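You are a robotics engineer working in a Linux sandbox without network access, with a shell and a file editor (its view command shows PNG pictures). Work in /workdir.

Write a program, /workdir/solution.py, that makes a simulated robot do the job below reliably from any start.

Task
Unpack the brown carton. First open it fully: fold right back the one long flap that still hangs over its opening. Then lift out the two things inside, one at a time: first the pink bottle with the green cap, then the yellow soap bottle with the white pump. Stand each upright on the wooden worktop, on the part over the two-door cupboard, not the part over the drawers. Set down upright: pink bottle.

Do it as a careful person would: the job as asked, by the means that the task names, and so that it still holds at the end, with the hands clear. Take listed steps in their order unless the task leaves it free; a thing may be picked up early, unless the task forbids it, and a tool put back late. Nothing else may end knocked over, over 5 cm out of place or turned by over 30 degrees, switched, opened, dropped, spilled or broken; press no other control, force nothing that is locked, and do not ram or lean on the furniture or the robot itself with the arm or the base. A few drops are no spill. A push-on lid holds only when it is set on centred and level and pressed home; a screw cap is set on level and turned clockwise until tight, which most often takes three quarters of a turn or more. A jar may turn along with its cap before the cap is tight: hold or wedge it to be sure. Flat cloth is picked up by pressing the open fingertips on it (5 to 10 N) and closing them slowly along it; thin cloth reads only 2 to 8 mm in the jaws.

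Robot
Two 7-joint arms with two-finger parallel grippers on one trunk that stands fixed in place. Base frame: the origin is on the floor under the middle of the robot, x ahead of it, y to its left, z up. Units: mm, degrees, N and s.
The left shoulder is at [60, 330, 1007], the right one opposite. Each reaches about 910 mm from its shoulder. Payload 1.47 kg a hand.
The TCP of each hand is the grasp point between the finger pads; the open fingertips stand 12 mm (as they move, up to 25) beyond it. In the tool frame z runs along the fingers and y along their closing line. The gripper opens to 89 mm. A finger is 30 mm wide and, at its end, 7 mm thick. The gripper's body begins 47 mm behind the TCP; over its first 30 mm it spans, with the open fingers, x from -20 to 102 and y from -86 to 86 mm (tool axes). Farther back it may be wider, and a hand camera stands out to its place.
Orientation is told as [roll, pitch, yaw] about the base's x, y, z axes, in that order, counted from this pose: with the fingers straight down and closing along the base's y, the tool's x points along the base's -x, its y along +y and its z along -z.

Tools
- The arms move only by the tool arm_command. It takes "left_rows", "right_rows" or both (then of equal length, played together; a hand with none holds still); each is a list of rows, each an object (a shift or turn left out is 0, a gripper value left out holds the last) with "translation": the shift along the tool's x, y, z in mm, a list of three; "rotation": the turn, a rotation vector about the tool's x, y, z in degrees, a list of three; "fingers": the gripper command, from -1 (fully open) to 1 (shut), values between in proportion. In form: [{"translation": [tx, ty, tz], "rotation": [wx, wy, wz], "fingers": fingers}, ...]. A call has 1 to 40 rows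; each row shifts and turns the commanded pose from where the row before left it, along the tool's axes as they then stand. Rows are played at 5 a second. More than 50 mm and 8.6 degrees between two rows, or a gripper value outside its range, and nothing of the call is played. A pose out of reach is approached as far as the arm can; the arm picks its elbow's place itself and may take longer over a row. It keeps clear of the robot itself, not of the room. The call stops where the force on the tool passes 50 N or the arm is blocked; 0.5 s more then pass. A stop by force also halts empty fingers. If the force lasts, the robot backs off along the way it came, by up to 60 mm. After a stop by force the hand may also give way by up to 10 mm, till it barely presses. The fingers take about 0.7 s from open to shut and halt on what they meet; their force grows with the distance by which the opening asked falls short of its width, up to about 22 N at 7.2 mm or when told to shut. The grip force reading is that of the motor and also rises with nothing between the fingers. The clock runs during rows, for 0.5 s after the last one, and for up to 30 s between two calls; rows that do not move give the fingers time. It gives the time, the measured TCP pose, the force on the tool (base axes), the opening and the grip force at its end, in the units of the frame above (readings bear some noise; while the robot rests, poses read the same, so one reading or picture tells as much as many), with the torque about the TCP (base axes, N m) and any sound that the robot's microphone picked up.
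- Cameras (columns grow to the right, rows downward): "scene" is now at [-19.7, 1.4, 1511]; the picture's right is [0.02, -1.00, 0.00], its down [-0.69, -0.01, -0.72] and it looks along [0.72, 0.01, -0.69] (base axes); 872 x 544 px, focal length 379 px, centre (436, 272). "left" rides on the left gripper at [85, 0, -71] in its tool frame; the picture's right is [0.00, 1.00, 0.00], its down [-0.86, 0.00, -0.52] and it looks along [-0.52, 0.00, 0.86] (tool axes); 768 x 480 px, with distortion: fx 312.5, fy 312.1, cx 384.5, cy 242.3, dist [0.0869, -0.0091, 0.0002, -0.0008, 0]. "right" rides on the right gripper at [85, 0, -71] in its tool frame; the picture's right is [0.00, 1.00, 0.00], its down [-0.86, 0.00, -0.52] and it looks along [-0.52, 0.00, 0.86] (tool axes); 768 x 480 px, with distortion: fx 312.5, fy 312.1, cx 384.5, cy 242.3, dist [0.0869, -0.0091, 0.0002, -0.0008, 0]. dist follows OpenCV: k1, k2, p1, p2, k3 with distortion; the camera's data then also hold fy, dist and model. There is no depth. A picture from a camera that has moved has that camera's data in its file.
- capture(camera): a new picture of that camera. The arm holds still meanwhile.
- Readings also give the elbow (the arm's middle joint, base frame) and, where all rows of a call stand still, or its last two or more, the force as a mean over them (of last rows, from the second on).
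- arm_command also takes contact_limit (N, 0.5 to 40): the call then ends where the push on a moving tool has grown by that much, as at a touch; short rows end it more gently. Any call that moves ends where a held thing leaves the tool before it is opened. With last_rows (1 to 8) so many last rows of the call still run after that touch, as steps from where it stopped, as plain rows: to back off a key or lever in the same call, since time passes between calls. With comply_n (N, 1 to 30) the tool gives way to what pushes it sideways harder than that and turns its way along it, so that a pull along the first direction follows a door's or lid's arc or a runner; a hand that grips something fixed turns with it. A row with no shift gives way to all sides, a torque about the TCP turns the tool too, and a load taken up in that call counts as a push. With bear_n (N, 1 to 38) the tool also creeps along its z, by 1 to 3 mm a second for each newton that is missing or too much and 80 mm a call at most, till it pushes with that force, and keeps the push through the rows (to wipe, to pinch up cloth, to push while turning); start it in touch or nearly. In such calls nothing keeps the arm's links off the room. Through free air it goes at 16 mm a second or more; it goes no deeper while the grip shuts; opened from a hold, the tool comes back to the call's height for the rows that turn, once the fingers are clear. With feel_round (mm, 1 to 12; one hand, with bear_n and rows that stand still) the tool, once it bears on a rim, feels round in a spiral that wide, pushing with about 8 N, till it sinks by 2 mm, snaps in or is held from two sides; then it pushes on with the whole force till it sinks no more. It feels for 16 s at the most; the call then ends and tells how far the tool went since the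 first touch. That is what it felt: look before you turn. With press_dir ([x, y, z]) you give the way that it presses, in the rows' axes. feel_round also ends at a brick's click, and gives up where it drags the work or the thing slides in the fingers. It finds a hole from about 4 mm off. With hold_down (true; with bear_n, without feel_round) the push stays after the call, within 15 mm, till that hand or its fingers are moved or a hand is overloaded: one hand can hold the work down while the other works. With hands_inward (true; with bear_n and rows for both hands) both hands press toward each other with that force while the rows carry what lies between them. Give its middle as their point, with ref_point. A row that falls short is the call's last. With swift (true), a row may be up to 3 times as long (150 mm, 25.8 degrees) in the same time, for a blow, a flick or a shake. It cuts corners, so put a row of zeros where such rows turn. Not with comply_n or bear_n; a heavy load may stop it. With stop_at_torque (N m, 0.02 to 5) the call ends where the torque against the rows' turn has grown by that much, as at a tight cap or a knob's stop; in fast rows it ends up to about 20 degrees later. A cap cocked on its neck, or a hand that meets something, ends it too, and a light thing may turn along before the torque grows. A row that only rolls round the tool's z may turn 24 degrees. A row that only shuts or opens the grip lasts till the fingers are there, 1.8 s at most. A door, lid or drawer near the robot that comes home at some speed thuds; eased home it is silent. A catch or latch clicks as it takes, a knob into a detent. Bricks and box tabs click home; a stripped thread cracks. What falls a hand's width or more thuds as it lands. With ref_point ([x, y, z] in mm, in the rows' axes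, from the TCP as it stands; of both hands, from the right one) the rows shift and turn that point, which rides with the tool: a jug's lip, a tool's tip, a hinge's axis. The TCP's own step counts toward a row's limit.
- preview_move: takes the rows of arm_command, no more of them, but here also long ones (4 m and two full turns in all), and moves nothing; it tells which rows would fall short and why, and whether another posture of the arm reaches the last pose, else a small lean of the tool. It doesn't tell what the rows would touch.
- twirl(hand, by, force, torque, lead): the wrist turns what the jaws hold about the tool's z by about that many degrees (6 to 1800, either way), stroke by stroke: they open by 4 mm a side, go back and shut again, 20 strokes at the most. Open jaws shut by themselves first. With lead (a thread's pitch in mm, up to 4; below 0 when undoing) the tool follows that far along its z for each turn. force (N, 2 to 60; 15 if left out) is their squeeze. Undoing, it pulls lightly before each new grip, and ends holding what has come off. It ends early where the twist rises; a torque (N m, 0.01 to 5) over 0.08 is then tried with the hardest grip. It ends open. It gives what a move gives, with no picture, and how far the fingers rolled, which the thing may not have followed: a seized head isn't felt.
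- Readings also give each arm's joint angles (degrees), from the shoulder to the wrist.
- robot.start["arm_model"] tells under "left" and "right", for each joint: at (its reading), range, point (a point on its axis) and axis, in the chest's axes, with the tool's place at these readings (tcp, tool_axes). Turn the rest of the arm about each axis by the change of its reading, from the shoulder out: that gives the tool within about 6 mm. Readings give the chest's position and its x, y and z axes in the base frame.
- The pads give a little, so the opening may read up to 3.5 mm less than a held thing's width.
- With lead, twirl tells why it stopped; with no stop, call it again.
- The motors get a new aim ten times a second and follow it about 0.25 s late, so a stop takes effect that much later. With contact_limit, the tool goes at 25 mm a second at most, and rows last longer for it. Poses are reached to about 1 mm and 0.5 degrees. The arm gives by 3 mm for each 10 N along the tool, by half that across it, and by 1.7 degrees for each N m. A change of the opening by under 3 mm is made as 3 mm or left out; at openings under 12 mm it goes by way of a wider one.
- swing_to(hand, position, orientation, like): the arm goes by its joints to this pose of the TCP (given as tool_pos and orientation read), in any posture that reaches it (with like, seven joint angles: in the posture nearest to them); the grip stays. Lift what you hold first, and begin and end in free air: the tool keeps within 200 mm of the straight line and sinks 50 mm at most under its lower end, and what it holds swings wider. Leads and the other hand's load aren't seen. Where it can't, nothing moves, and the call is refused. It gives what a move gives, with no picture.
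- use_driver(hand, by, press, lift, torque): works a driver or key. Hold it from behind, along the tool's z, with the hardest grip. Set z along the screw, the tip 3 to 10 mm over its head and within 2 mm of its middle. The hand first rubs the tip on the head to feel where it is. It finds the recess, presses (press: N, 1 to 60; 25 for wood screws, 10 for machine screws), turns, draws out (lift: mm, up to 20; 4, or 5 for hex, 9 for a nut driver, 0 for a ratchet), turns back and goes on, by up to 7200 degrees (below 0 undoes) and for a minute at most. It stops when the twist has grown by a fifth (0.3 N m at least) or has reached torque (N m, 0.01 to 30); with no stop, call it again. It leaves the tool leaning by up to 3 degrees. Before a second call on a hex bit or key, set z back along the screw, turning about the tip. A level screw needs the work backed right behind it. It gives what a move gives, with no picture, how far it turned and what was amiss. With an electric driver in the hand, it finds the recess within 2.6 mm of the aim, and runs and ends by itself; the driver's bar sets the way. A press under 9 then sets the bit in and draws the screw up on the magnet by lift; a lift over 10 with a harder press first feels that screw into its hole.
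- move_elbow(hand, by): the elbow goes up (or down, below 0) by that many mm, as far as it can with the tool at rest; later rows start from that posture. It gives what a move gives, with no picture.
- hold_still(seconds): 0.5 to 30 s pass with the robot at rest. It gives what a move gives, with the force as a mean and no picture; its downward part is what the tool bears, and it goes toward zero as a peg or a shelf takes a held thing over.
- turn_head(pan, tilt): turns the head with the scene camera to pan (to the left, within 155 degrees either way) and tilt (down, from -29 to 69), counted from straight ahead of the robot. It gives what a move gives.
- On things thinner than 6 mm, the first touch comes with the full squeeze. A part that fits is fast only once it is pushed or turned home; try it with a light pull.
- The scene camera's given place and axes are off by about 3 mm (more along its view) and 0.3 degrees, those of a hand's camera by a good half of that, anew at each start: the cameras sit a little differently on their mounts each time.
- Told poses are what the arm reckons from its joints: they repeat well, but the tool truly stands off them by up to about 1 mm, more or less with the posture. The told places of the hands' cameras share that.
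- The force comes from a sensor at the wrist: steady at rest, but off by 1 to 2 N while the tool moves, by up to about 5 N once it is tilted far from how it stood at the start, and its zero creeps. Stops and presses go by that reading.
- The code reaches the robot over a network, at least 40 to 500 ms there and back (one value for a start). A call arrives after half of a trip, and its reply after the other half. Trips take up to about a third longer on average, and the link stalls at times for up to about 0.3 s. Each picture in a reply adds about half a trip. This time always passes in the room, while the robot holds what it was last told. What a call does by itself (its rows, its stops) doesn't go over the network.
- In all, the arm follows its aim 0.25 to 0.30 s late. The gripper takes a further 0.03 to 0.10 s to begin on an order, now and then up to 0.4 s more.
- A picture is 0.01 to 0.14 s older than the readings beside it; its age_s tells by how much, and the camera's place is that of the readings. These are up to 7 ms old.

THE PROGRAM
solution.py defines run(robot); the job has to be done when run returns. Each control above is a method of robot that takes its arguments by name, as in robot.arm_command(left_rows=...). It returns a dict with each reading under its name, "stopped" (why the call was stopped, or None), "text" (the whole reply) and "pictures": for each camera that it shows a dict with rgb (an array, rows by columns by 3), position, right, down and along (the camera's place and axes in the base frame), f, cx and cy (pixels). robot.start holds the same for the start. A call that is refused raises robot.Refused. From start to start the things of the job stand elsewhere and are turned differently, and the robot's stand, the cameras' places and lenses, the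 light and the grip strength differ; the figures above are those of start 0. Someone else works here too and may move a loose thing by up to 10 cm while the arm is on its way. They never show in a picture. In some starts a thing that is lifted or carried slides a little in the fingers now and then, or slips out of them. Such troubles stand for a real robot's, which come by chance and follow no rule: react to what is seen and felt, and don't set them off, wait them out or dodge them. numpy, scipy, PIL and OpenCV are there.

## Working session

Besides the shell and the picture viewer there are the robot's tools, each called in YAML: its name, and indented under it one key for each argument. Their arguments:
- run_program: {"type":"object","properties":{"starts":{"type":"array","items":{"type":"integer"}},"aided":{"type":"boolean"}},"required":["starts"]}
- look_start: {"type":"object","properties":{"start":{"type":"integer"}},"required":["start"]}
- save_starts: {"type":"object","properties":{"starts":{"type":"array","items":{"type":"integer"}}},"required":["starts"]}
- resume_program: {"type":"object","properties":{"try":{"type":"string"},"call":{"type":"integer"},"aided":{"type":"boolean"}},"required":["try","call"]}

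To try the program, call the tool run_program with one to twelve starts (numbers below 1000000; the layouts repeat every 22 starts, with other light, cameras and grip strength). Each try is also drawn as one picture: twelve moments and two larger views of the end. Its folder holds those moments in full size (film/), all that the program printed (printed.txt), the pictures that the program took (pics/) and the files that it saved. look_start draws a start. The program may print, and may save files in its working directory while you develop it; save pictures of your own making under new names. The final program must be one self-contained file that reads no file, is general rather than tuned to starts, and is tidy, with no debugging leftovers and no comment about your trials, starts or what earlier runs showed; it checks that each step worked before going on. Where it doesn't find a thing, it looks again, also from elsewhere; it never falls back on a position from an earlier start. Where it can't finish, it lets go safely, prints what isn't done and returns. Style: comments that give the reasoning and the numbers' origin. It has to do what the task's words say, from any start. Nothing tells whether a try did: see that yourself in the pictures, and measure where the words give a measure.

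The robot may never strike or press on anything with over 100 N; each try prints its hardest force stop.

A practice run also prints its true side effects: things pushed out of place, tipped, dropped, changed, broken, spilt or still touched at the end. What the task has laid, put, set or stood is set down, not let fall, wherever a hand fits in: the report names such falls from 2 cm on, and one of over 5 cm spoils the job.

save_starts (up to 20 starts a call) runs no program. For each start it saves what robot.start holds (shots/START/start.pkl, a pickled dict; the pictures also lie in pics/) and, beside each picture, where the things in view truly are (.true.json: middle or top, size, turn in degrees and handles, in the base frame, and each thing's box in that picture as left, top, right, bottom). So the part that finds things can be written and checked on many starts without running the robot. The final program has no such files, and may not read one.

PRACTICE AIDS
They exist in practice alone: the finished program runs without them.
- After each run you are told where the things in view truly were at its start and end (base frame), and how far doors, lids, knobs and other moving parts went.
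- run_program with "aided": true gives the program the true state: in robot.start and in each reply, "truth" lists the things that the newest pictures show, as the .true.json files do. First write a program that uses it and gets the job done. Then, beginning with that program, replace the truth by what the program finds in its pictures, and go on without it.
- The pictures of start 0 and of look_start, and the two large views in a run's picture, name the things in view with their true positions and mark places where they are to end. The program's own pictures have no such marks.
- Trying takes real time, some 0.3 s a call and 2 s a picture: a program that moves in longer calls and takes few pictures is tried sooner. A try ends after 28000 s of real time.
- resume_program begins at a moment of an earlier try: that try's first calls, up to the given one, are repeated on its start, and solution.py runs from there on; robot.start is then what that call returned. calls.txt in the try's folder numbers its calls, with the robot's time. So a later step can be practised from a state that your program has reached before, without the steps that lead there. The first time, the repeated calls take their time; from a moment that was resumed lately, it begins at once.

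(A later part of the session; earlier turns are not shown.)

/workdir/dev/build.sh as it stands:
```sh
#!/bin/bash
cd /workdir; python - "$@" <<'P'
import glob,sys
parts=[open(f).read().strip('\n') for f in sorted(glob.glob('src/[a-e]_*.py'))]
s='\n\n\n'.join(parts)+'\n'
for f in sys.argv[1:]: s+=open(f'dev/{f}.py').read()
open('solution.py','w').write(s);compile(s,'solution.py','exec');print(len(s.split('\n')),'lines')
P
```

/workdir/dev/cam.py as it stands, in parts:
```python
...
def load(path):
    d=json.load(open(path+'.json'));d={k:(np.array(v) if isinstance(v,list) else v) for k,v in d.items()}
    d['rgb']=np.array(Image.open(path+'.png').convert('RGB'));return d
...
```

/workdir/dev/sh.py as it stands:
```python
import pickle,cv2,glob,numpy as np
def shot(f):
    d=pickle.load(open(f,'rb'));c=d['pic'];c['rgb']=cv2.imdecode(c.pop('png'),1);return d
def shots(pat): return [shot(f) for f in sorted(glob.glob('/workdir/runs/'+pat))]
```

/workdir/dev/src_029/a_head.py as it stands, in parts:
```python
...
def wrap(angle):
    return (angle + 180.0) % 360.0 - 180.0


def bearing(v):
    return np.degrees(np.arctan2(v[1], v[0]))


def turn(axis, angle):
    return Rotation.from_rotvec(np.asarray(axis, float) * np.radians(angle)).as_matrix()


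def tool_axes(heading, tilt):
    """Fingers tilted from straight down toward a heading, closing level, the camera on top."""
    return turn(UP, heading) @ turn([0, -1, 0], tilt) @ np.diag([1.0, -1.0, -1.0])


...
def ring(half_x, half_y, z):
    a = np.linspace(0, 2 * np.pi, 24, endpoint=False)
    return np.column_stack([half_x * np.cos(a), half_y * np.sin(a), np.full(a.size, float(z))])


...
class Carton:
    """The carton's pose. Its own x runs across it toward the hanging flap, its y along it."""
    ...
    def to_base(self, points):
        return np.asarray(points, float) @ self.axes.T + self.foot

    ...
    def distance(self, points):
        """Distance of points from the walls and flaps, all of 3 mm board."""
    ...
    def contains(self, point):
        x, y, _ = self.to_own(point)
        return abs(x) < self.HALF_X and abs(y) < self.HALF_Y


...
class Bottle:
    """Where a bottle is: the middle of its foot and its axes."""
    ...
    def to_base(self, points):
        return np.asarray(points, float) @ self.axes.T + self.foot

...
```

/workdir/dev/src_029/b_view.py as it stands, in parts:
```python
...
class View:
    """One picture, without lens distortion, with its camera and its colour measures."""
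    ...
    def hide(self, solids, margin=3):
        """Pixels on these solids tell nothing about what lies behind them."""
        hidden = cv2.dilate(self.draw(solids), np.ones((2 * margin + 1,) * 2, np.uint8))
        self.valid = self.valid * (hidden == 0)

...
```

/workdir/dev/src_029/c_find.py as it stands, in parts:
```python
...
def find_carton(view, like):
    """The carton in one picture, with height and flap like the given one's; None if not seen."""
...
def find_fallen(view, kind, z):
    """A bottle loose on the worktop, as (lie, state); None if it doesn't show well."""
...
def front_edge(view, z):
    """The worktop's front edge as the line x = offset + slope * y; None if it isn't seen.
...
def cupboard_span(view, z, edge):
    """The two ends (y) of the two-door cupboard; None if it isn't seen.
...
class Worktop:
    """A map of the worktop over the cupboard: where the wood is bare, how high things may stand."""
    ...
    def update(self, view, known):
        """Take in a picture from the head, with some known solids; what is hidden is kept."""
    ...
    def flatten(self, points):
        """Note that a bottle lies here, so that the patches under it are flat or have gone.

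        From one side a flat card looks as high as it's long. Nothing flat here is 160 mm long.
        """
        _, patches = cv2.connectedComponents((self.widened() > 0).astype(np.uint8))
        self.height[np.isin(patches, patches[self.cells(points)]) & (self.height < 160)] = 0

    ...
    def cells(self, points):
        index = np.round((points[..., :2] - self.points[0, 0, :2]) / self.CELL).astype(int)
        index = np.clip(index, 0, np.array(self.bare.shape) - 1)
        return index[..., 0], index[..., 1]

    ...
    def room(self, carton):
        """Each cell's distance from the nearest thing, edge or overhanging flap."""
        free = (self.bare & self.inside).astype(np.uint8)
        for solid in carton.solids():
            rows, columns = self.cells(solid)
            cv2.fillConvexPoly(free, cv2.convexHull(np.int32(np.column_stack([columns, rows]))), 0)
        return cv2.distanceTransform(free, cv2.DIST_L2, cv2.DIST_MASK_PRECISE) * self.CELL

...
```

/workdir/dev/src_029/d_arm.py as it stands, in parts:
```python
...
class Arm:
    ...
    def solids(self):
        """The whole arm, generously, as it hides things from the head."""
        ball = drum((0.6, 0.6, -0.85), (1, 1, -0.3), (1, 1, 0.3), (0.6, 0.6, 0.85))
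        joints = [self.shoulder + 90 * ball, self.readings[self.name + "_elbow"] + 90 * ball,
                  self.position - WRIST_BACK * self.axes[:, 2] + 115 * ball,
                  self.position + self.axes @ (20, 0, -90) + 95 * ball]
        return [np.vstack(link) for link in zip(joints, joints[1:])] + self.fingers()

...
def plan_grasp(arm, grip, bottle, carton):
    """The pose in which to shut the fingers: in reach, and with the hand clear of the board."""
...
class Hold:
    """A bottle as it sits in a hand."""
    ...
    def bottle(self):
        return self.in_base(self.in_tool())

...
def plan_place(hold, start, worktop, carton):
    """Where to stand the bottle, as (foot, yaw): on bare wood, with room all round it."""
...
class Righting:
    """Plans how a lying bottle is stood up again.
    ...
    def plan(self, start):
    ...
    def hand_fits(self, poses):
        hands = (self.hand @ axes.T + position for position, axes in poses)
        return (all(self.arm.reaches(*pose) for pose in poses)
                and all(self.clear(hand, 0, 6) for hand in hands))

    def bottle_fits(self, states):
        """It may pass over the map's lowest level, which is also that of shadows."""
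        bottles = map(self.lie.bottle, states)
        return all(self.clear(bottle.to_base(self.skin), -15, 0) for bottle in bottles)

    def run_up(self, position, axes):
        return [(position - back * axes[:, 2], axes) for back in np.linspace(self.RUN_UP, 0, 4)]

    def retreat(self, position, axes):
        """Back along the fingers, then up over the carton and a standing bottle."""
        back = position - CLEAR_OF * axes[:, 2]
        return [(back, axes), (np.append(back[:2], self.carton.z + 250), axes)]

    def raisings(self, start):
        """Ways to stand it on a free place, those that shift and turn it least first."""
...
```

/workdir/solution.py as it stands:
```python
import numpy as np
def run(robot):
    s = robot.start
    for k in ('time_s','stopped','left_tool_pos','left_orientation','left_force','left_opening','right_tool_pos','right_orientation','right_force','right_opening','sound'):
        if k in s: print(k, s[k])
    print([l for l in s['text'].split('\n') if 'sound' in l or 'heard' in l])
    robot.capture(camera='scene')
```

resume_program:
  try: "029_start171"
  call: 34

```text
start 171: the program ran to its end; ended at 62 s after 1 calls; force stops 0; side effects: conditioner tipped; picture: runs/031_start171/film.png
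truly, at the start (base frame, mm): right outer carton flap middle [743.0, -100.0, 1076.0], turned to 35.0 degrees (shut 0.0, open 170.0); conditioner bottle middle [697.0, -50.0, 972.0], turned 0.0 degrees; hand soap bottle middle [697.0, -150.0, 945.0], turned 0.0 degrees; left outer carton flap middle [583.0, -100.0, 1060.0], turned to 170.0 degrees (shut 0.0, open 170.0); rear inner carton flap middle [697.0, 51.0, 1056.0], turned to 170.0 degrees (shut 0.0, open 170.0); conditioner bottle flip lid middle [697.0, -50.0, 1075.0], turned to -0.0 degrees (shut 0.0, open 150.0)
truly, at the end (base frame, mm): right outer carton flap middle [811.0, -100.0, 1060.0], turned to 170.0 degrees (shut 0.0, open 170.0); conditioner bottle middle [840.0, 244.0, 892.0], turned -80.0 degrees; hand soap bottle middle [697.0, -150.0, 945.0], turned 0.0 degrees; rear inner carton flap middle [697.0, 51.0, 1056.0], turned to 170.0 degrees (shut 0.0, open 170.0); left outer carton flap middle [583.0, -100.0, 1060.0], turned to 170.0 degrees (shut 0.0, open 170.0); soap pump middle [691.0, -154.0, 1033.0], slid to -0.0 (shut 0.0, open 13.0); stock card middle [630.0, 180.0, 870.0], turned -88.0 degrees; rubber stamp middle [670.0, 340.0, 909.0], turned -90.0 degrees; printed carton middle [697.0, -100.0, 961.0], turned 0.0 degrees; ink pad middle [790.0, 335.0, 877.0], turned -87.0 degrees; mug middle [950.0, 40.0, 917.0], turned 150.0 degrees; conditioner bottle flip lid middle [941.0, 262.0, 892.0], turned to 0.0 degrees (shut 0.0, open 150.0); front inner carton flap middle [697.0, -251.0, 1056.0], turned to 170.0 degrees (shut 0.0, open 170.0); ink pad lid middle [863.0, 339.0, 873.0], turned to 180.0 degrees (shut 0.0, open 180.0)
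truly, parts that move: right outer carton flap turns from 0 (shut) to 170 (open) degrees: 35 at the start, 35 to 170 on the way, 170 at the end; left outer carton flap turns from 0 (shut) to 170 (open) degrees: 170 at the start, 170 to 170 on the way, 170 at the end; rear inner carton flap turns from 0 (shut) to 170 (open) degrees: 170 at the start, 170 to 170 on the way, 170 at the end; conditioner bottle flip lid turns from 0 (shut) to 150 (open) degrees: -0 at the start, -0 to 0.2 on the way, 0 at the end; front inner carton flap turns from 0 (shut) to 170 (open) degrees: 170 at the start, 170 to 170 on the way, 170 at the end; soap pump slides from 0 (shut) to 13 (open) mm: -0 at the start, -0 to -0 on the way, -0 at the end; spray bottle trigger turns from 0 (shut) to 20 (open) degrees: -0 at the start, -0 to -0 on the way, -0 at the end; ink pad lid turns from 0 (shut) to 180 (open) degrees: 179.2 at the start, 179.2 to 180 on the way, 180 at the end
time_s 61.0
stopped stopped in row 10 (left hand): the held thing left the tool; the commanded pose is now the measured one
left_tool_pos [725.8, 156.7, 1257.3]
left_orientation [-1.4, 37.5, 138.9]
left_force [0.1, 0.0, -0.2]
left_opening 0.0
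right_tool_pos [330.7, -397.7, 1251.8]
right_orientation [0.3, 29.8, -180.0]
right_force [0.5, 0.1, 0.0]
right_opening 88.9
['heard: thud']
```

```bash
cd /workdir && ls runs/030_start170/pics runs/030_start170/film; python - <<'P'
from PIL import Image
import glob
fs=['runs/029_start170/pics/084_scene.png','runs/029_start170/pics/086_scene.png','runs/029_start162/pics/086_scene.png','runs/029_start162/pics/088_scene.png','runs/029_start162/pics/096_scene.png']
o=Image.new('RGB',(1500,1000))
for i,f in enumerate(fs):
    o.paste(Image.open(f).crop((440,90,690,340)).resize((500,500),Image.LANCZOS),(500*(i%3),500*(i//3)))
o.save('/tmp/v.png')
P
```

```text
runs/030_start170/film:
00_0s.png
01_15s.png
02_29s.png
03_43s.png
04_54s.png
05_65s.png
06_77s.png
07_94s.png
08_105s.png
09_118s.png
10_134s.png
11_137s.png

runs/030_start170/pics:
092_scene.json
092_scene.png
```

View /tmp/v.png

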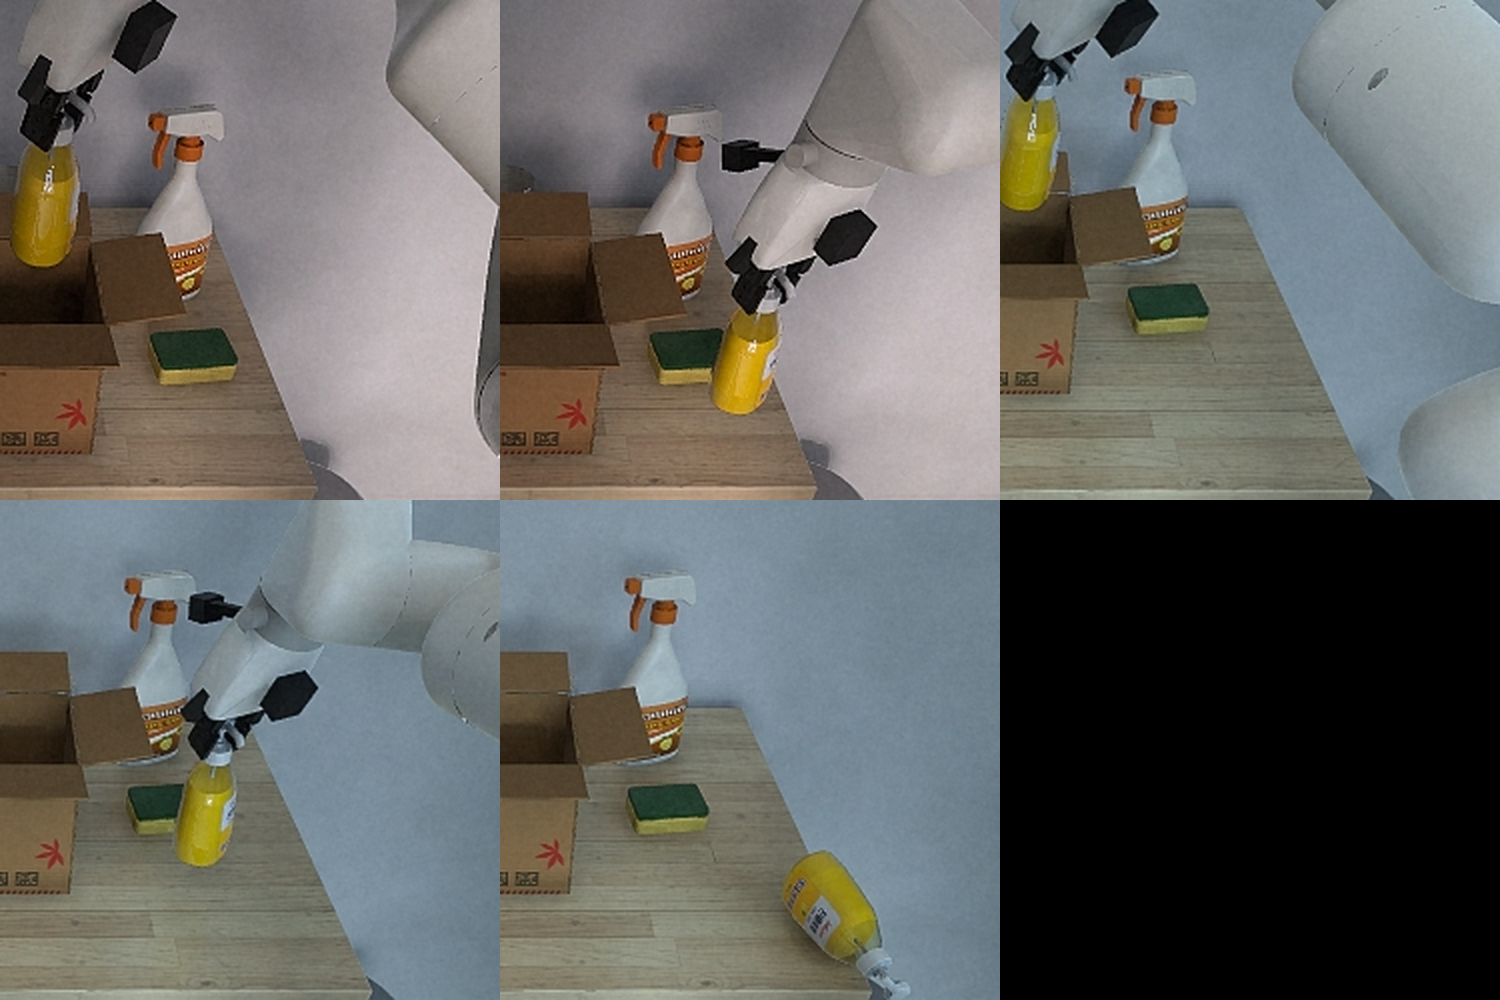

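```bash
cd /workdir && dev/build.sh; ls dev; cat dev/t0.py | head -60; cat runs/029_start171/pics/026_scene.json; ls shots | head -50; nproc
```

```text
1608 lines
aided1.py
aided2.py
aided3.py
brief.sh
build.sh
cam.py
clear.py
dropdata.py
dropdata2.py
droptest.py
exp1.py
exp2.py
exp3.py
kin.py
lib0.py
logwrap.py
mont.py
pr.sh
replay1.py
replay2.py
sh.py
solution_009.py
solution_017.py
src_017
src_026
src_027
src_028
src_029
summ.py
t0.py
toppletest.py
import sys;sys.path.insert(0,'/workdir/dev')
from sh import *;from mont import mont
import cam as CM
for f in sorted(glob.glob('/workdir/src/[a-c]_*.py')): exec(open(f).read())
np.set_printoptions(precision=1,suppress=True,linewidth=200)
RUNS=[d.split('/')[-1] for d in sorted(glob.glob('/workdir/runs/00[67]*'))]
_c={}
def cast(r,cam):
    if (r,cam) not in _c:
        _c[r,cam]=View(shots(r+'/00_*')[0]['pic'] if cam=='scene' else CM.load(f'/workdir/runs/{r}/pics/000_{cam}')).cast
    return _c[r,cam]
def views(r,pat):
    out=[]
    for f in sorted(glob.glob(f'/workdir/runs/{r}/{pat}.pkl')):
        s=shot(f);cam=f[:-4].split('_')[-1];v=View(s['pic'],cast(r,cam));v.rgb=s['pic']['rgb'];v.name=f.split('/')[-1][:-4];v.truth=s['truth'];v.read=s['read'];v.cam=cam
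        if cam!='scene':
            c=s['pic'];v.rgb=cv2.undistort(v.rgb,np.array([[c['f'],0,c['cx']],[0,c['fy'],c['cy']],[0,0,1]]),c['dist'])
            v.p=np.array(s['read'][cam+'_tool_pos']);v.R=Rotation.from_euler('xyz',s['read'][cam+'_orientation'],degrees=True).as_matrix()@np.diag([-1.,1,-1])
            v.hide([x@v.R.T+v.p for x in finger_solids(s['read'][cam+'_opening'])])
        out.append(v)
    return out
def tcarton(v):
    t=v.truth['right outer carton flap'];a=t['axis'];u=np.array([a[1],-a[0],0]);c=np.array(t['pivot'])-76.5*u
    return Carton(c[0],c[1],870,bearing(u),t['now'])
def tbottle(v,k):
    t=v.truth['conditioner bottle' if k is PINK else 'hand soap bottle'];c=np.array(t['centre']);return Bottle(k,c-UP*(97.3 if k is PINK else 70),turn(UP,t['yaw']))
def over(v,mask,solids,gain=1.5):
    im=np.clip(v.rgb*gain,0,255).astype(np.uint8);im[v.valid<.5]//=3
    cs,_=cv2.findContours((mask>.5).astype(np.uint8),cv2.RETR_LIST,cv2.CHAIN_APPROX_NONE);cv2.drawContours(im,cs,-1,(255,0,0),1)
    cs,_=cv2.findContours((v.draw(solids)>127).astype(np.uint8),cv2.RETR_LIST,cv2.CHAIN_APPROX_NONE);cv2.drawContours(im,cs,-1,(0,255,255),1)
    return im
def tworktop(v):
    c=np.array(v.truth['stock card']['centre'][:2])+[168,-180];return np.array([798+50*round((c[0]-798)/50),50*round(c[1]/50)])
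{"position": [-18.4, -0.1, 1513.5], "right": [-0.0011, -1.0, 0.0], "down": [-0.668, 0.0007, -0.7442], "along": [0.7442, -0.0008, -0.668], "f": 436.5, "cx": 436.0, "cy": 272.0, "age_s": 0.025}0
1
10
11
12
13
14
15
16
17
18
19
2
20
21
22
23
24
25
26
27
28
29
3
30
31
32
33
34
35
36
37
38
39
4
5
6
7
8
9
2
```

```bash
cd /workdir && cat dev/cam.py | head -30; cat > dev/off.py <<'P'
import sys,glob,json,pickle,os
sys.path.insert(0,'/workdir/dev')
from PIL import Image
for f in sorted(glob.glob('/workdir/src/[a-e]_*.py')): exec(open(f).read())
np.set_printoptions(precision=1,suppress=True,linewidth=200)
def pic(run,name):
    p=json.load(open(f'/workdir/runs/{run}/pics/{name}.json'));p['rgb']=np.array(Image.open(f'/workdir/runs/{run}/pics/{name}.png').convert('RGB'));return p
class FakeRobot:
    class Refused(Exception): pass
    def preview_move(self,**k): return {'text':''}
def arms():
    rd={'chest position':[0,0,1007]}
    out={n:Arm(FakeRobot(),rd,n) for n in SIDE}
    for a in out.values(): a.can_follow=lambda poses: True
    return out
def scene(run,name='026_scene'):
    cf=f'/tmp/off_{run}_{name}.pkl'
    v=View(pic(run,name))
    if os.path.exists(cf): c,edge,span=pickle.load(open(cf,'rb'));c=Carton(*c)
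    else:
        c=find_carton(v,Carton(0,0,870,0,170));edge=front_edge(v,870);span=cupboard_span(v,870,edge)
        pickle.dump(((c.x,c.y,c.z,c.yaw,c.flap),edge,span),open(cf,'wb'))
    w=Worktop(870,edge,span);w.update(v,c.solids())
    return v,c,w
def show(w,c,extra=(),scale=3):
    im=np.zeros(w.bare.shape+(3,),np.uint8);im[w.bare]=(200,180,140);im[~w.inside]//=2
    h=w.height>0;im[h]=np.stack([np.clip(w.height[h]*2,0,255),0*w.height[h],np.clip(255-w.height[h]*2,0,255)],1)
    im=cv2.resize(im,None,fx=scale,fy=scale,interpolation=cv2.INTER_NEAREST)
    def poly(s,col):
        q=((np.asarray(s)[:,:2]-w.points[0,0,:2])/w.CELL+.5)*scale
        cv2.polylines(im,[cv2.convexHull(np.int32(q[:,::-1]))],True,col,1)
    for s in c.solids(): poly(s,(255,255,255))
    for s,col in extra: poly(s,col)
    return im[::-1,::-1]
RUNS=[os.path.basename(d) for d in sorted(glob.glob('/workdir/runs/02[89]_*'))]
P
cat > /tmp/a.py <<'P'
exec(open('/workdir/dev/off.py').read())
import time
run='029_start171'
v,c,w=scene(run);print(c)
A=arms()
hv=View(pic(run,'050_left'),View(pic(run,'000_left')).cast);hv.hide(c.solids())
lie,state=find_fallen(hv,PINK,870);print(lie.roll,state)
b=lie.bottle(state)
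fh=View(pic(run,'048_scene'),v.cast);fh.hide(b.body+b.top,margin=5);w.update(fh,c.solids()+b.body+b.top)
R=Righting(A['left'],PINK_GRIP,lie,w,c)
im0=show(w,c,[(s,(0,255,0)) for s in b.body+b.top])
w.flatten(b.to_base(R.skin))
im1=show(w,c,[(s,(0,255,0)) for s in b.body+b.top])
Image.fromarray(np.hstack([im0,im1])).save('/tmp/v.png')
start=state
spot = lie.bottle(start).to_base(0.35 * 205 * UP);spot[2]+=spot[2]-start[2]
outward=bearing(spot-R.arm.shoulder);print(spot,outward)
for far, direction in product(range(30, 220, 30), (180, 150, 210, 120, 240, 90, 270)):
    shift = far * turn(UP, outward + direction)[:, 0]
    states = [start + (*(share * shift), 0, 0) for share in (0.25, 0.5, 0.75, 1)]
    bf=R.bottle_fits(states);ra=bf and any(R.raisings(states[-1]))
    hf=[]
    for aside, tilt in product((0, 30, -30), (30, 45, 60)):
        axes = tool_axes(outward + aside, tilt);position = spot - axes @ (-15, 0, 24);way_in = R.run_up(position, axes)
        way = [(position + share * shift, axes) for share in (0.5, 1)]
        hf.append(int(R.hand_fits(way_in + way + R.retreat(*way[-1]))))
    print(far,direction,bf,ra,hf)
P
time python /tmp/a.py
```

```text
import numpy as np,json,cv2
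from PIL import Image
def load(path):
    d=json.load(open(path+'.json'));d={k:(np.array(v) if isinstance(v,list) else v) for k,v in d.items()}
    d['rgb']=np.array(Image.open(path+'.png').convert('RGB'));return d
def proj(c,P):
    P=np.asarray(P,float);d=P-c['position'];z=d@c['along'];x=d@c['right']/z;y=d@c['down']/z
    if 'dist' in c:
        k1,k2,p1,p2,k3=c['dist'];r=x*x+y*y;g=1+k1*r+k2*r*r
        x,y=x*g+2*p1*x*y+p2*(r+2*x*x),y*g+p1*(r+2*y*y)+2*p2*x*y
    return np.stack([c['f']*x+c['cx'],c.get('fy',c['f'])*y+c['cy']],-1)
def plane(c,o,u,v,ur,vr,res):
    U,V=np.meshgrid(np.arange(*ur,res),np.arange(*vr,res))
    p=proj(c,np.array(o)+U[...,None]*np.array(u)+V[...,None]*np.array(v)).astype(np.float32)
    return cv2.remap(c['rgb'],p[...,0],p[...,1],cv2.INTER_CUBIC)
def grid(im,ur,vr,res,step):
    im=im.copy();o=im.copy()
    for u in range(int(np.ceil(ur[0]/step)*step),int(ur[1]),step):
        x=int((u-ur[0])/res);cv2.line(o,(x,0),(x,im.shape[0]),(0,255,255),1);cv2.putText(im,str(u),(x+2,12),0,.4,(255,255,0))
    for v in range(int(np.ceil(vr[0]/step)*step),int(vr[1]),step):
        y=int((v-vr[0])/res);cv2.line(o,(0,y),(im.shape[1],y),(0,255,255),1);cv2.putText(im,str(v),(2,y-2),0,.4,(255,255,0))
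    return cv2.addWeighted(im,.75,o,.25,0)
Carton(x=np.float64(697.4569690843531), y=np.float64(-99.04417921923691), z=870, yaw=np.float64(-0.43802159256251916), flap=170)
90 [745.4 226.9 870.    9.8   0. ]
[816.1 239.1 914. ] -6.854808008438444
30 180 True False [1, 1, 1, 1, 0, 0, 1, 1, 1]
30 150 True False [1, 1, 1, 1, 0, 0, 1, 1, 1]
30 210 True False [1, 1, 1, 1, 0, 0, 1, 1, 1]
30 120 True False [1, 1, 1, 1, 0, 0, 1, 1, 1]
30 240 True False [1, 1, 1, 1, 0, 0, 1, 1, 1]
30 90 True False [1, 1, 1, 1, 0, 0, 0, 1, 1]
30 270 True False [1, 1, 1, 0, 0, 0, 1, 1, 1]
60 180 True False [1, 1, 1, 1, 0, 0, 1, 1, 1]
60 150 True False [1, 1, 1, 1, 0, 0, 1, 1, 1]
60 210 True False [1, 1, 1, 1, 0, 0, 1, 1, 1]
60 120 True False [1, 1, 1, 1, 0, 0, 1, 1, 1]
60 240 True False [1, 1, 1, 1, 0, 0, 1, 1, 1]
60 90 True False [1, 1, 1, 1, 0, 0, 0, 1, 1]
60 270 True False [1, 1, 1, 0, 0, 0, 1, 1, 1]
90 180 True False [1, 1, 1, 1, 0, 0, 1, 1, 1]
90 150 True False [1, 1, 1, 1, 0, 0, 1, 1, 1]
90 210 True False [1, 1, 0, 1, 0, 0, 1, 1, 1]
90 120 True False [1, 1, 1, 1, 0, 0, 1, 1, 1]
90 240 True False [1, 1, 1, 0, 0, 0, 1, 1, 1]
90 90 True False [1, 1, 1, 1, 0, 0, 0, 1, 1]
90 270 True False [0, 1, 1, 0, 0, 0, 1, 1, 1]
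120 180 False False [1, 1, 1, 1, 0, 0, 1, 1, 1]
120 150 True False [1, 1, 1, 1, 0, 0, 1, 1, 1]
120 210 False False [1, 1, 0, 1, 0, 0, 1, 1, 1]
120 120 True False [1, 1, 1, 1, 0, 0, 1, 1, 1]
120 240 True False [0, 1, 0, 0, 0, 0, 1, 1, 1]
120 90 True False [1, 1, 1, 1, 0, 0, 0, 1, 1]
120 270 True False [0, 0, 0, 0, 0, 0, 0, 1, 1]
150 180 False False [1, 1, 0, 1, 0, 0, 1, 0, 0]
150 150 True False [1, 1, 1, 1, 0, 0, 1, 1, 1]
150 210 False False [1, 1, 0, 0, 0, 0, 1, 1, 0]
150 120 True False [1, 1, 1, 1, 0, 0, 1, 1, 1]
150 240 False False [0, 0, 0, 0, 0, 0, 0, 0, 0]
150 90 True False [1, 1, 1, 1, 0, 0, 0, 1, 1]
150 270 True False [0, 0, 0, 0, 0, 0, 0, 0, 0]
180 180 False False [0, 0, 0, 1, 0, 0, 0, 0, 0]
180 150 True False [1, 1, 1, 1, 0, 0, 1, 1, 1]
180 210 False False [0, 0, 0, 0, 0, 0, 0, 0, 0]
180 120 True False [1, 1, 1, 1, 0, 0, 1, 1, 1]
180 240 False False [0, 0, 0, 0, 0, 0, 0, 0, 0]
180 90 True False [1, 1, 1, 0, 0, 0, 0, 1, 1]
180 270 True False [0, 0, 0, 0, 0, 0, 0, 0, 0]
210 180 False False [0, 0, 0, 0, 0, 0, 0, 0, 0]
210 150 True False [1, 1, 1, 1, 0, 0, 1, 1, 1]
210 210 False False [0, 0, 0, 0, 0, 0, 0, 0, 0]
210 120 True False [1, 1, 1, 1, 0, 0, 1, 1, 1]
210 240 False False [0, 0, 0, 0, 0, 0, 0, 0, 0]
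210 90 True False [0, 1, 1, 0, 0, 0, 0, 1, 1]
210 270 False False [0, 0, 0, 0, 0, 0, 0, 0, 0]
real	0m6.879s
user	0m6.887s
sys	0m0.084s
```

View /tmp/v.png

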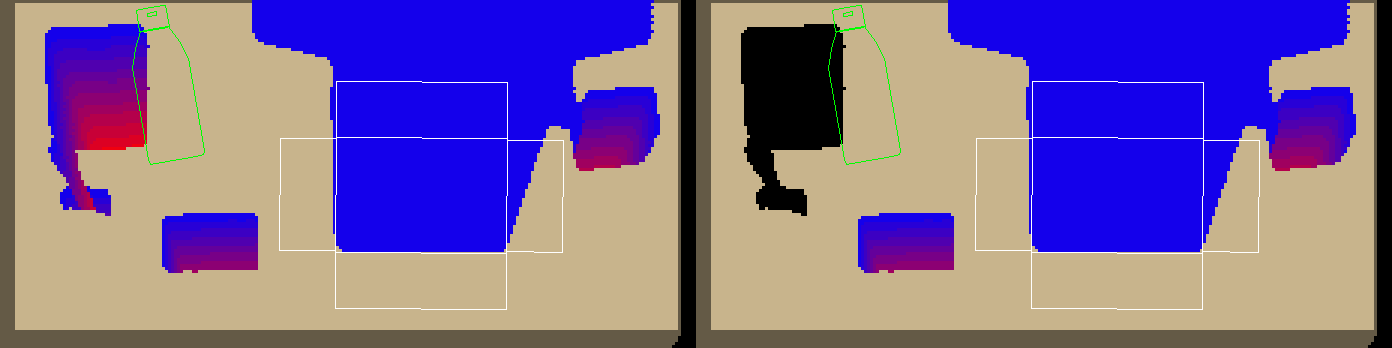

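```bash
cd /workdir && cat > /tmp/mc.py <<'P'
exec(open('/workdir/dev/off.py').read())
import time,copy
from collections import Counter
A=arms();rng=np.random.default_rng(1)
tab={}
for run in RUNS[:22:2]:
    v,c,w0=scene(run)
    b=Bottle(PINK,c.to_base([0,50,5]),c.axes)
    pose=plan_grasp(A['left'],PINK_GRIP,b,c)
    foot,yaw=plan_place(Hold(A['left'],PINK_GRIP,b,pose),b.foot,w0,c)
    out=[]
    for h in range(0,360,30):
        st=np.array([*(foot[:2]+rng.normal(0,25,2)+22*turn(UP,h)[:2,0]),870,h,0]);lie=LIES[0]
        w=copy.deepcopy(w0);R=Righting(A['left'],PINK_GRIP,lie,w,c)
        pts=lie.bottle(st).to_base(R.skin)
        if c.distance(pts).min()<0 or any(c.contains(p) for p in pts): out.append('  #  ');continue
        t=time.time()
        try: r=R.plan(st);k='R' if r.goal[4]==90 else 'S'
        except GiveUp: k='-'
        out.append(f'{k}{time.time()-t:3.0f}s');tab.setdefault(h,Counter())[k]+=1
    print(run[-3:],np.round([c.x,c.y]),np.round(foot[:2]),' '.join(out),flush=True)
print({h:dict(t) for h,t in sorted(tab.items())})
P
timeout 560 python /tmp/mc.py; python - <<'P'
from PIL import Image
fs=['040_scene','048_scene','069_scene']
o=Image.new('RGB',(1500,1000))
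for i,f in enumerate(fs):
    o.paste(Image.open(f'runs/029_start164/pics/{f}.png').crop((160,160,410,410)).resize((500,500),Image.LANCZOS),(500*i,0))
o.paste(Image.open('runs/029_start164/pics/050_left.png'),(0,500));o.paste(Image.open('runs/029_start171/pics/050_left.png'),(750,500))
o.save('/tmp/v.png')
P
```

```text
150 [ 737. -102.] [740. 148.] -  0s S  0s S  0s R  0s S  0s R  0s R  0s R  1s   #     #     #   -  0s
152 [665. -47.] [744. 202.] -  0s -  1s S  0s R  0s R  0s R  0s R  1s S  0s   #     #   -  0s -  0s
154 [613. -97.] [738. 158.] -  0s -  0s S  0s R  0s R  0s R  0s R  1s   #     #   -  0s -  0s -  0s
156 [661. -95.] [738. 150.] -  0s S  1s S  0s R  0s R  0s R  0s R  1s S  1s   #     #   -  0s -  0s
158 [656. -48.] [740. 196.] -  0s -  1s S  0s R  0s R  0s R  1s R  1s S  1s   #     #   -  0s -  0s
160 [604. -47.] [744. 242.] -  0s S  1s S  0s R  0s R  0s R  0s R  0s S  0s   #   -  0s -  0s -  0s
162 [722.  20.] [728. 265.] -  0s S  1s S  0s R  0s R  0s R  0s R  0s R  0s   #     #   -  0s -  0s
164 [602. -55.] [732. 235.] -  0s S  1s S  0s R  0s R  0s R  0s R  0s R  0s   #   -  0s -  1s -  0s
166 [730. -77.] [742. 172.] -  0s -  1s S  0s R  0s R  0s R  0s R  0s R  1s   #     #     #   -  0s
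168 [687. -55.] [790. 187.] -  0s -  0s S  0s R  0s R  0s R  0s R  1s S  1s   #   -  0s -  0s -  0s
170 [621.   4.] [727. 275.] -  0s -  0s S  0s R  0s R  0s R  0s R  0s S  0s   #   -  0s -  0s -  0s
{0: {'-': 11}, 30: {'S': 5, '-': 6}, 60: {'S': 11}, 90: {'R': 11}, 120: {'S': 1, 'R': 10}, 150: {'R': 11}, 180: {'R': 11}, 210: {'R': 4, 'S': 6}, 270: {'-': 5}, 300: {'-': 9}, 330: {'-': 11}}
```

View /tmp/v.png

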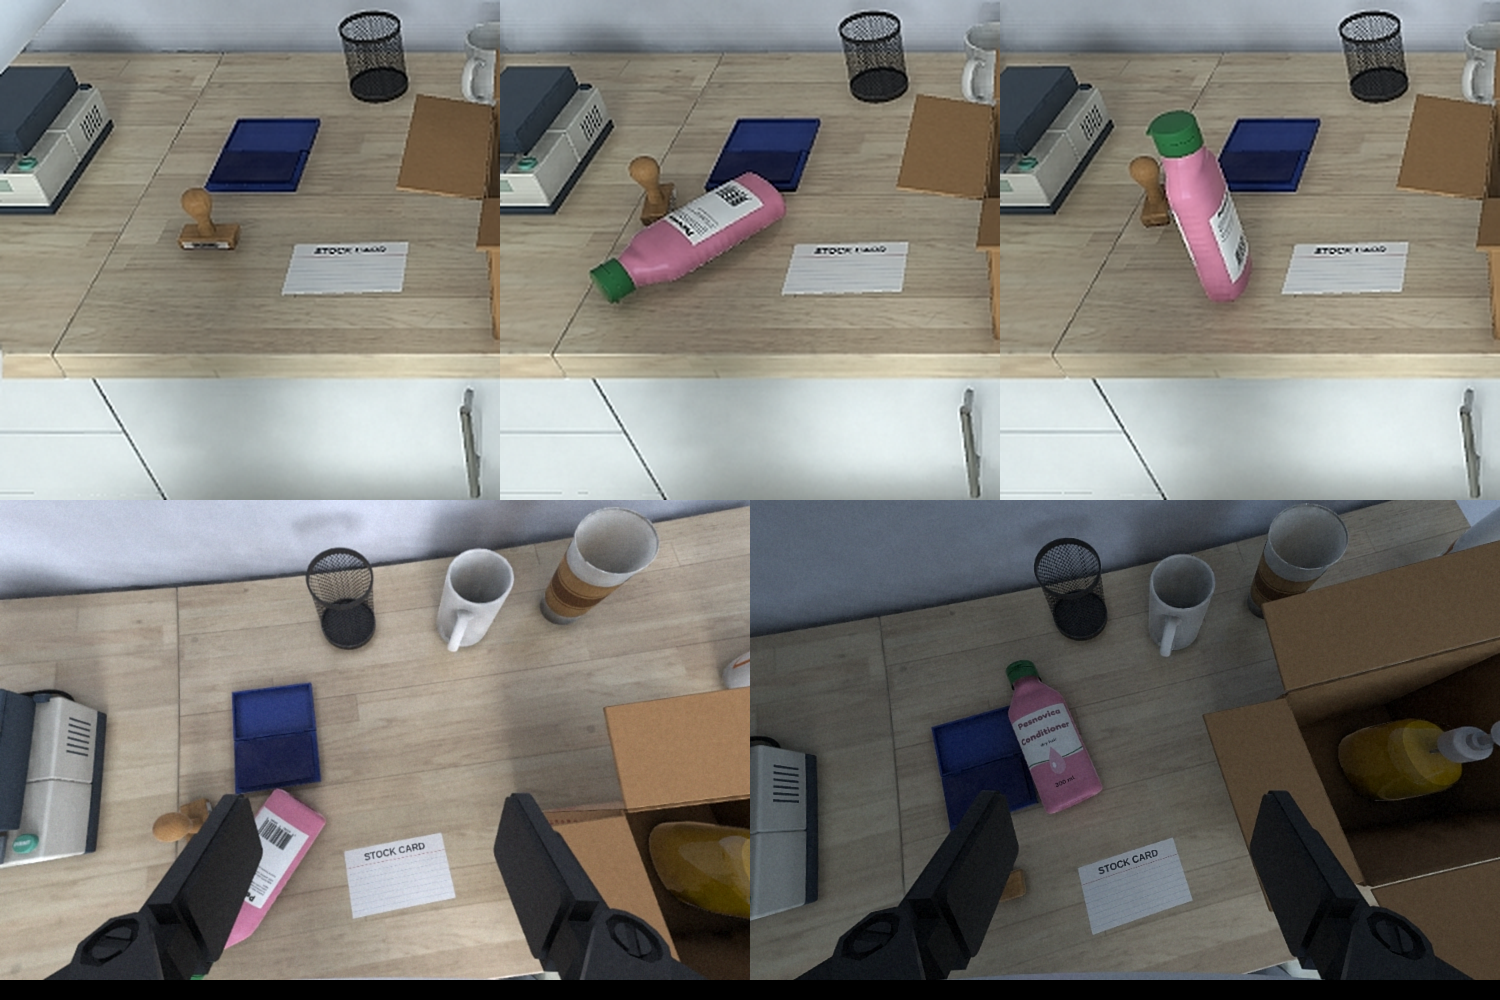

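```bash
cd /workdir && sed -e 's/^    out=\[\]/    out=[];_,pt=cv2.connectedComponents((w0.height>0).astype(np.uint8));wh=v.sample(v.mask("white"),w0.points)>.5\n    for k in range(1,pt.max()+1):\n        if wh[pt==k].mean()>.5: w0.height[pt==k]=0/' /tmp/mc.py > /tmp/mc2.py && timeout 560 python /tmp/mc2.py
```

```text
150 [ 737. -102.] [740. 148.] -  1s S  0s S  0s R  0s S  0s R  0s R  0s R  1s   #     #     #   -  0s
152 [665. -47.] [744. 202.] S  0s S  1s S  1s R  0s R  0s R  0s R  1s S  0s   #     #   -  0s -  0s
154 [613. -97.] [738. 158.] -  0s -  0s S  0s R  0s R  0s R  0s R  1s   #     #   -  0s -  0s -  0s
156 [661. -95.] [738. 150.] -  0s S  1s S  0s R  0s R  0s R  0s R  1s S  1s   #     #   -  0s -  0s
158 [656. -48.] [740. 196.] -  1s S  1s S  0s R  0s R  0s R  1s R  1s S  1s   #     #   -  0s -  0s
160 [604. -47.] [744. 242.] -  0s S  1s S  0s R  0s R  0s R  0s R  0s S  0s   #   -  0s S  1s -  1s
162 [722.  20.] [728. 265.] -  0s S  1s S  0s R  0s R  0s R  0s R  0s R  0s   #     #   -  0s -  0s
164 [602. -55.] [732. 235.] -  1s S  1s S  0s R  0s R  0s R  0s R  0s R  0s   #   -  0s -  1s -  1s
166 [730. -77.] [742. 172.] -  0s S  0s S  0s R  0s R  0s R  0s R  0s R  1s   #     #     #   -  0s
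168 [687. -55.] [790. 187.] -  0s S  1s S  0s R  0s R  0s R  0s R  1s S  1s   #   -  0s -  0s -  0s
170 [621.   4.] [727. 275.] -  0s -  1s S  0s R  0s R  0s R  0s R  0s S  0s   #   -  0s -  0s S  1s
{0: {'-': 10, 'S': 1}, 30: {'S': 9, '-': 2}, 60: {'S': 11}, 90: {'R': 11}, 120: {'S': 1, 'R': 10}, 150: {'R': 11}, 180: {'R': 11}, 210: {'R': 4, 'S': 6}, 270: {'-': 5}, 300: {'-': 8, 'S': 1}, 330: {'-': 10, 'S': 1}}
```

```bash
cd /workdir && cat > /tmp/pl.py <<'P'
exec(open('/workdir/dev/off.py').read())
A=arms();ims=[]
for run in RUNS[:22]:
    v,c,w=scene(run);ex=[];txt=''
    for g,dy in ((PINK_GRIP,50),(SOAP_GRIP,-50)):
        b=Bottle(g.kind,c.to_base([0,dy,5]),c.axes);arm=A[g.hand]
        pose=plan_grasp(arm,g,b,c)
        foot,yaw=plan_place(Hold(arm,g,b,pose),b.foot,w,c)
        n=turn(UP,yaw)[:,1];k=g.kind
        m=w.room(c)[w.cells(foot+ring(k.half_length,k.half_width,0)@turn(UP,yaw).T)].min()
        txt+=f' | {foot[:2]} yaw {yaw:4.0f} aside {wrap(yaw-bearing(foot)):4.0f} margin {m:3.0f} setback {w.setback[w.cells(foot)]:4.0f} topple {min(w.setback[w.cells(foot+s*100*n)] for s in (1,-1)):4.0f}'
        ex+=[(s,(0,255,0)) for s in Bottle(k,foot,turn(UP,yaw)).body]
    print(run[-3:],np.round([c.x,c.y]),txt);ims.append(cv2.resize(show(w,c,ex,2),(466,232)))
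ims+=[0*ims[0]]*2
Image.fromarray(np.vstack([np.hstack(ims[i:i+3]) for i in range(0,24,3)])).save('/tmp/v.png')
P
python /tmp/pl.py
```

```text
150 [ 737. -102.]  | [740. 148.] yaw   11 aside    0 margin  36 setback  220 topple  200 | [ 596. -308.] yaw  -27 aside    0 margin  30 setback   76 topple   -4
151 [636. -48.]  | [743.1 191. ] yaw   14 aside    0 margin  30 setback  225 topple  202 | [ 599.1 -321. ] yaw  -28 aside    0 margin  32 setback   68 topple  -20
152 [665. -47.]  | [744. 202.] yaw   15 aside    0 margin  36 setback  228 topple  200 | [ 600. -302.] yaw  -27 aside    0 margin  32 setback   84 topple   -4
153 [762. -52.]  | [762. 193.] yaw   14 aside    0 margin  32 setback  244 topple  198 | [ 610. -231.] yaw  -21 aside    0 margin  32 setback   92 topple   56
154 [613. -97.]  | [738. 158.] yaw   12 aside    0 margin  31 setback  228 topple  194 | [ 578. -370.] yaw  -33 aside    0 margin  29 setback   68 topple   -8
155 [697. -46.]  | [754. 199.] yaw   15 aside    0 margin  32 setback  236 topple  204 | [ 618. -297.] yaw  -26 aside    0 margin  30 setback   92 topple    0
156 [661. -95.]  | [738. 150.] yaw   11 aside    0 margin  32 setback  228 topple  199 | [ 594. -354.] yaw  -31 aside    0 margin  36 setback   84 topple    8
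157 [686. -47.]  | [780. 199.] yaw   14 aside    0 margin  36 setback  228 topple  201 | [ 628. -313.] yaw  -26 aside    0 margin  32 setback   76 topple  -12
158 [656. -48.]  | [740. 196.] yaw   15 aside    0 margin  32 setback  228 topple  204 | [ 588. -308.] yaw  -28 aside    0 margin  32 setback   76 topple   -4
159 [610. -50.]  | [734. 223.] yaw   17 aside    0 margin  31 setback  228 topple  171 | [ 574. -321.] yaw  -29 aside    0 margin  24 setback   68 topple  -20
160 [604. -47.]  | [744. 242.] yaw   18 aside    0 margin  34 setback  228 topple  158 | [ 584. -318.] yaw  -29 aside    0 margin  20 setback   68 topple  -20
161 [684.  -3.]  | [742. 247.] yaw   18 aside    0 margin  36 setback  228 topple  192 | [ 622. -257.] yaw  -22 aside    0 margin  32 setback   84 topple   -8
162 [722.  20.]  | [728. 265.] yaw   20 aside    0 margin  27 setback  220 topple  136 | [ 672. -231.] yaw  -19 aside    0 margin  32 setback  164 topple   68
163 [730.  32.]  | [732. 276.] yaw    6 aside  -15 margin  28 setback  220 topple  123 | [ 684. -220.] yaw  -18 aside    0 margin  32 setback  172 topple   76
164 [602. -55.]  | [732. 235.] yaw   18 aside    0 margin  32 setback  220 topple  156 | [ 580. -325.] yaw  -29 aside    0 margin  20 setback   68 topple  -12
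165 [ 606. -102.]  | [746. 168.] yaw   13 aside    0 margin  30 setback  228 topple  178 | [ 586. -384.] yaw  -33 aside    0 margin  24 setback   68 topple  -16
166 [730. -77.]  | [742. 172.] yaw   13 aside    0 margin  36 setback  228 topple  204 | [ 598. -300.] yaw  -27 aside    0 margin  34 setback   84 topple    4
167 [729.  22.]  | [734. 268.] yaw   20 aside    0 margin  30 setback  220 topple  139 | [ 686. -236.] yaw  -19 aside    0 margin  34 setback  156 topple   60
168 [687. -55.]  | [790. 187.] yaw   13 aside    0 margin  30 setback  228 topple  201 | [ 654. -325.] yaw  -26 aside    0 margin  32 setback   76 topple  -12
169 [599. -54.]  | [729.2 231. ] yaw   18 aside    0 margin  36 setback  226 topple  151 | [ 577.2 -329. ] yaw  -30 aside    0 margin  18 setback   60 topple  -20
170 [621.   4.]  | [726.6 275. ] yaw   21 aside    0 margin  30 setback  225 topple  171 | [ 590.6 -269. ] yaw  -24 aside    0 margin  27 setback   60 topple  -20
171 [697. -99.]  | [744. 145.] yaw   11 aside    0 margin  32 setback  228 topple  200 | [ 616. -351.] yaw  -30 aside    0 margin  30 setback   92 topple    4
```

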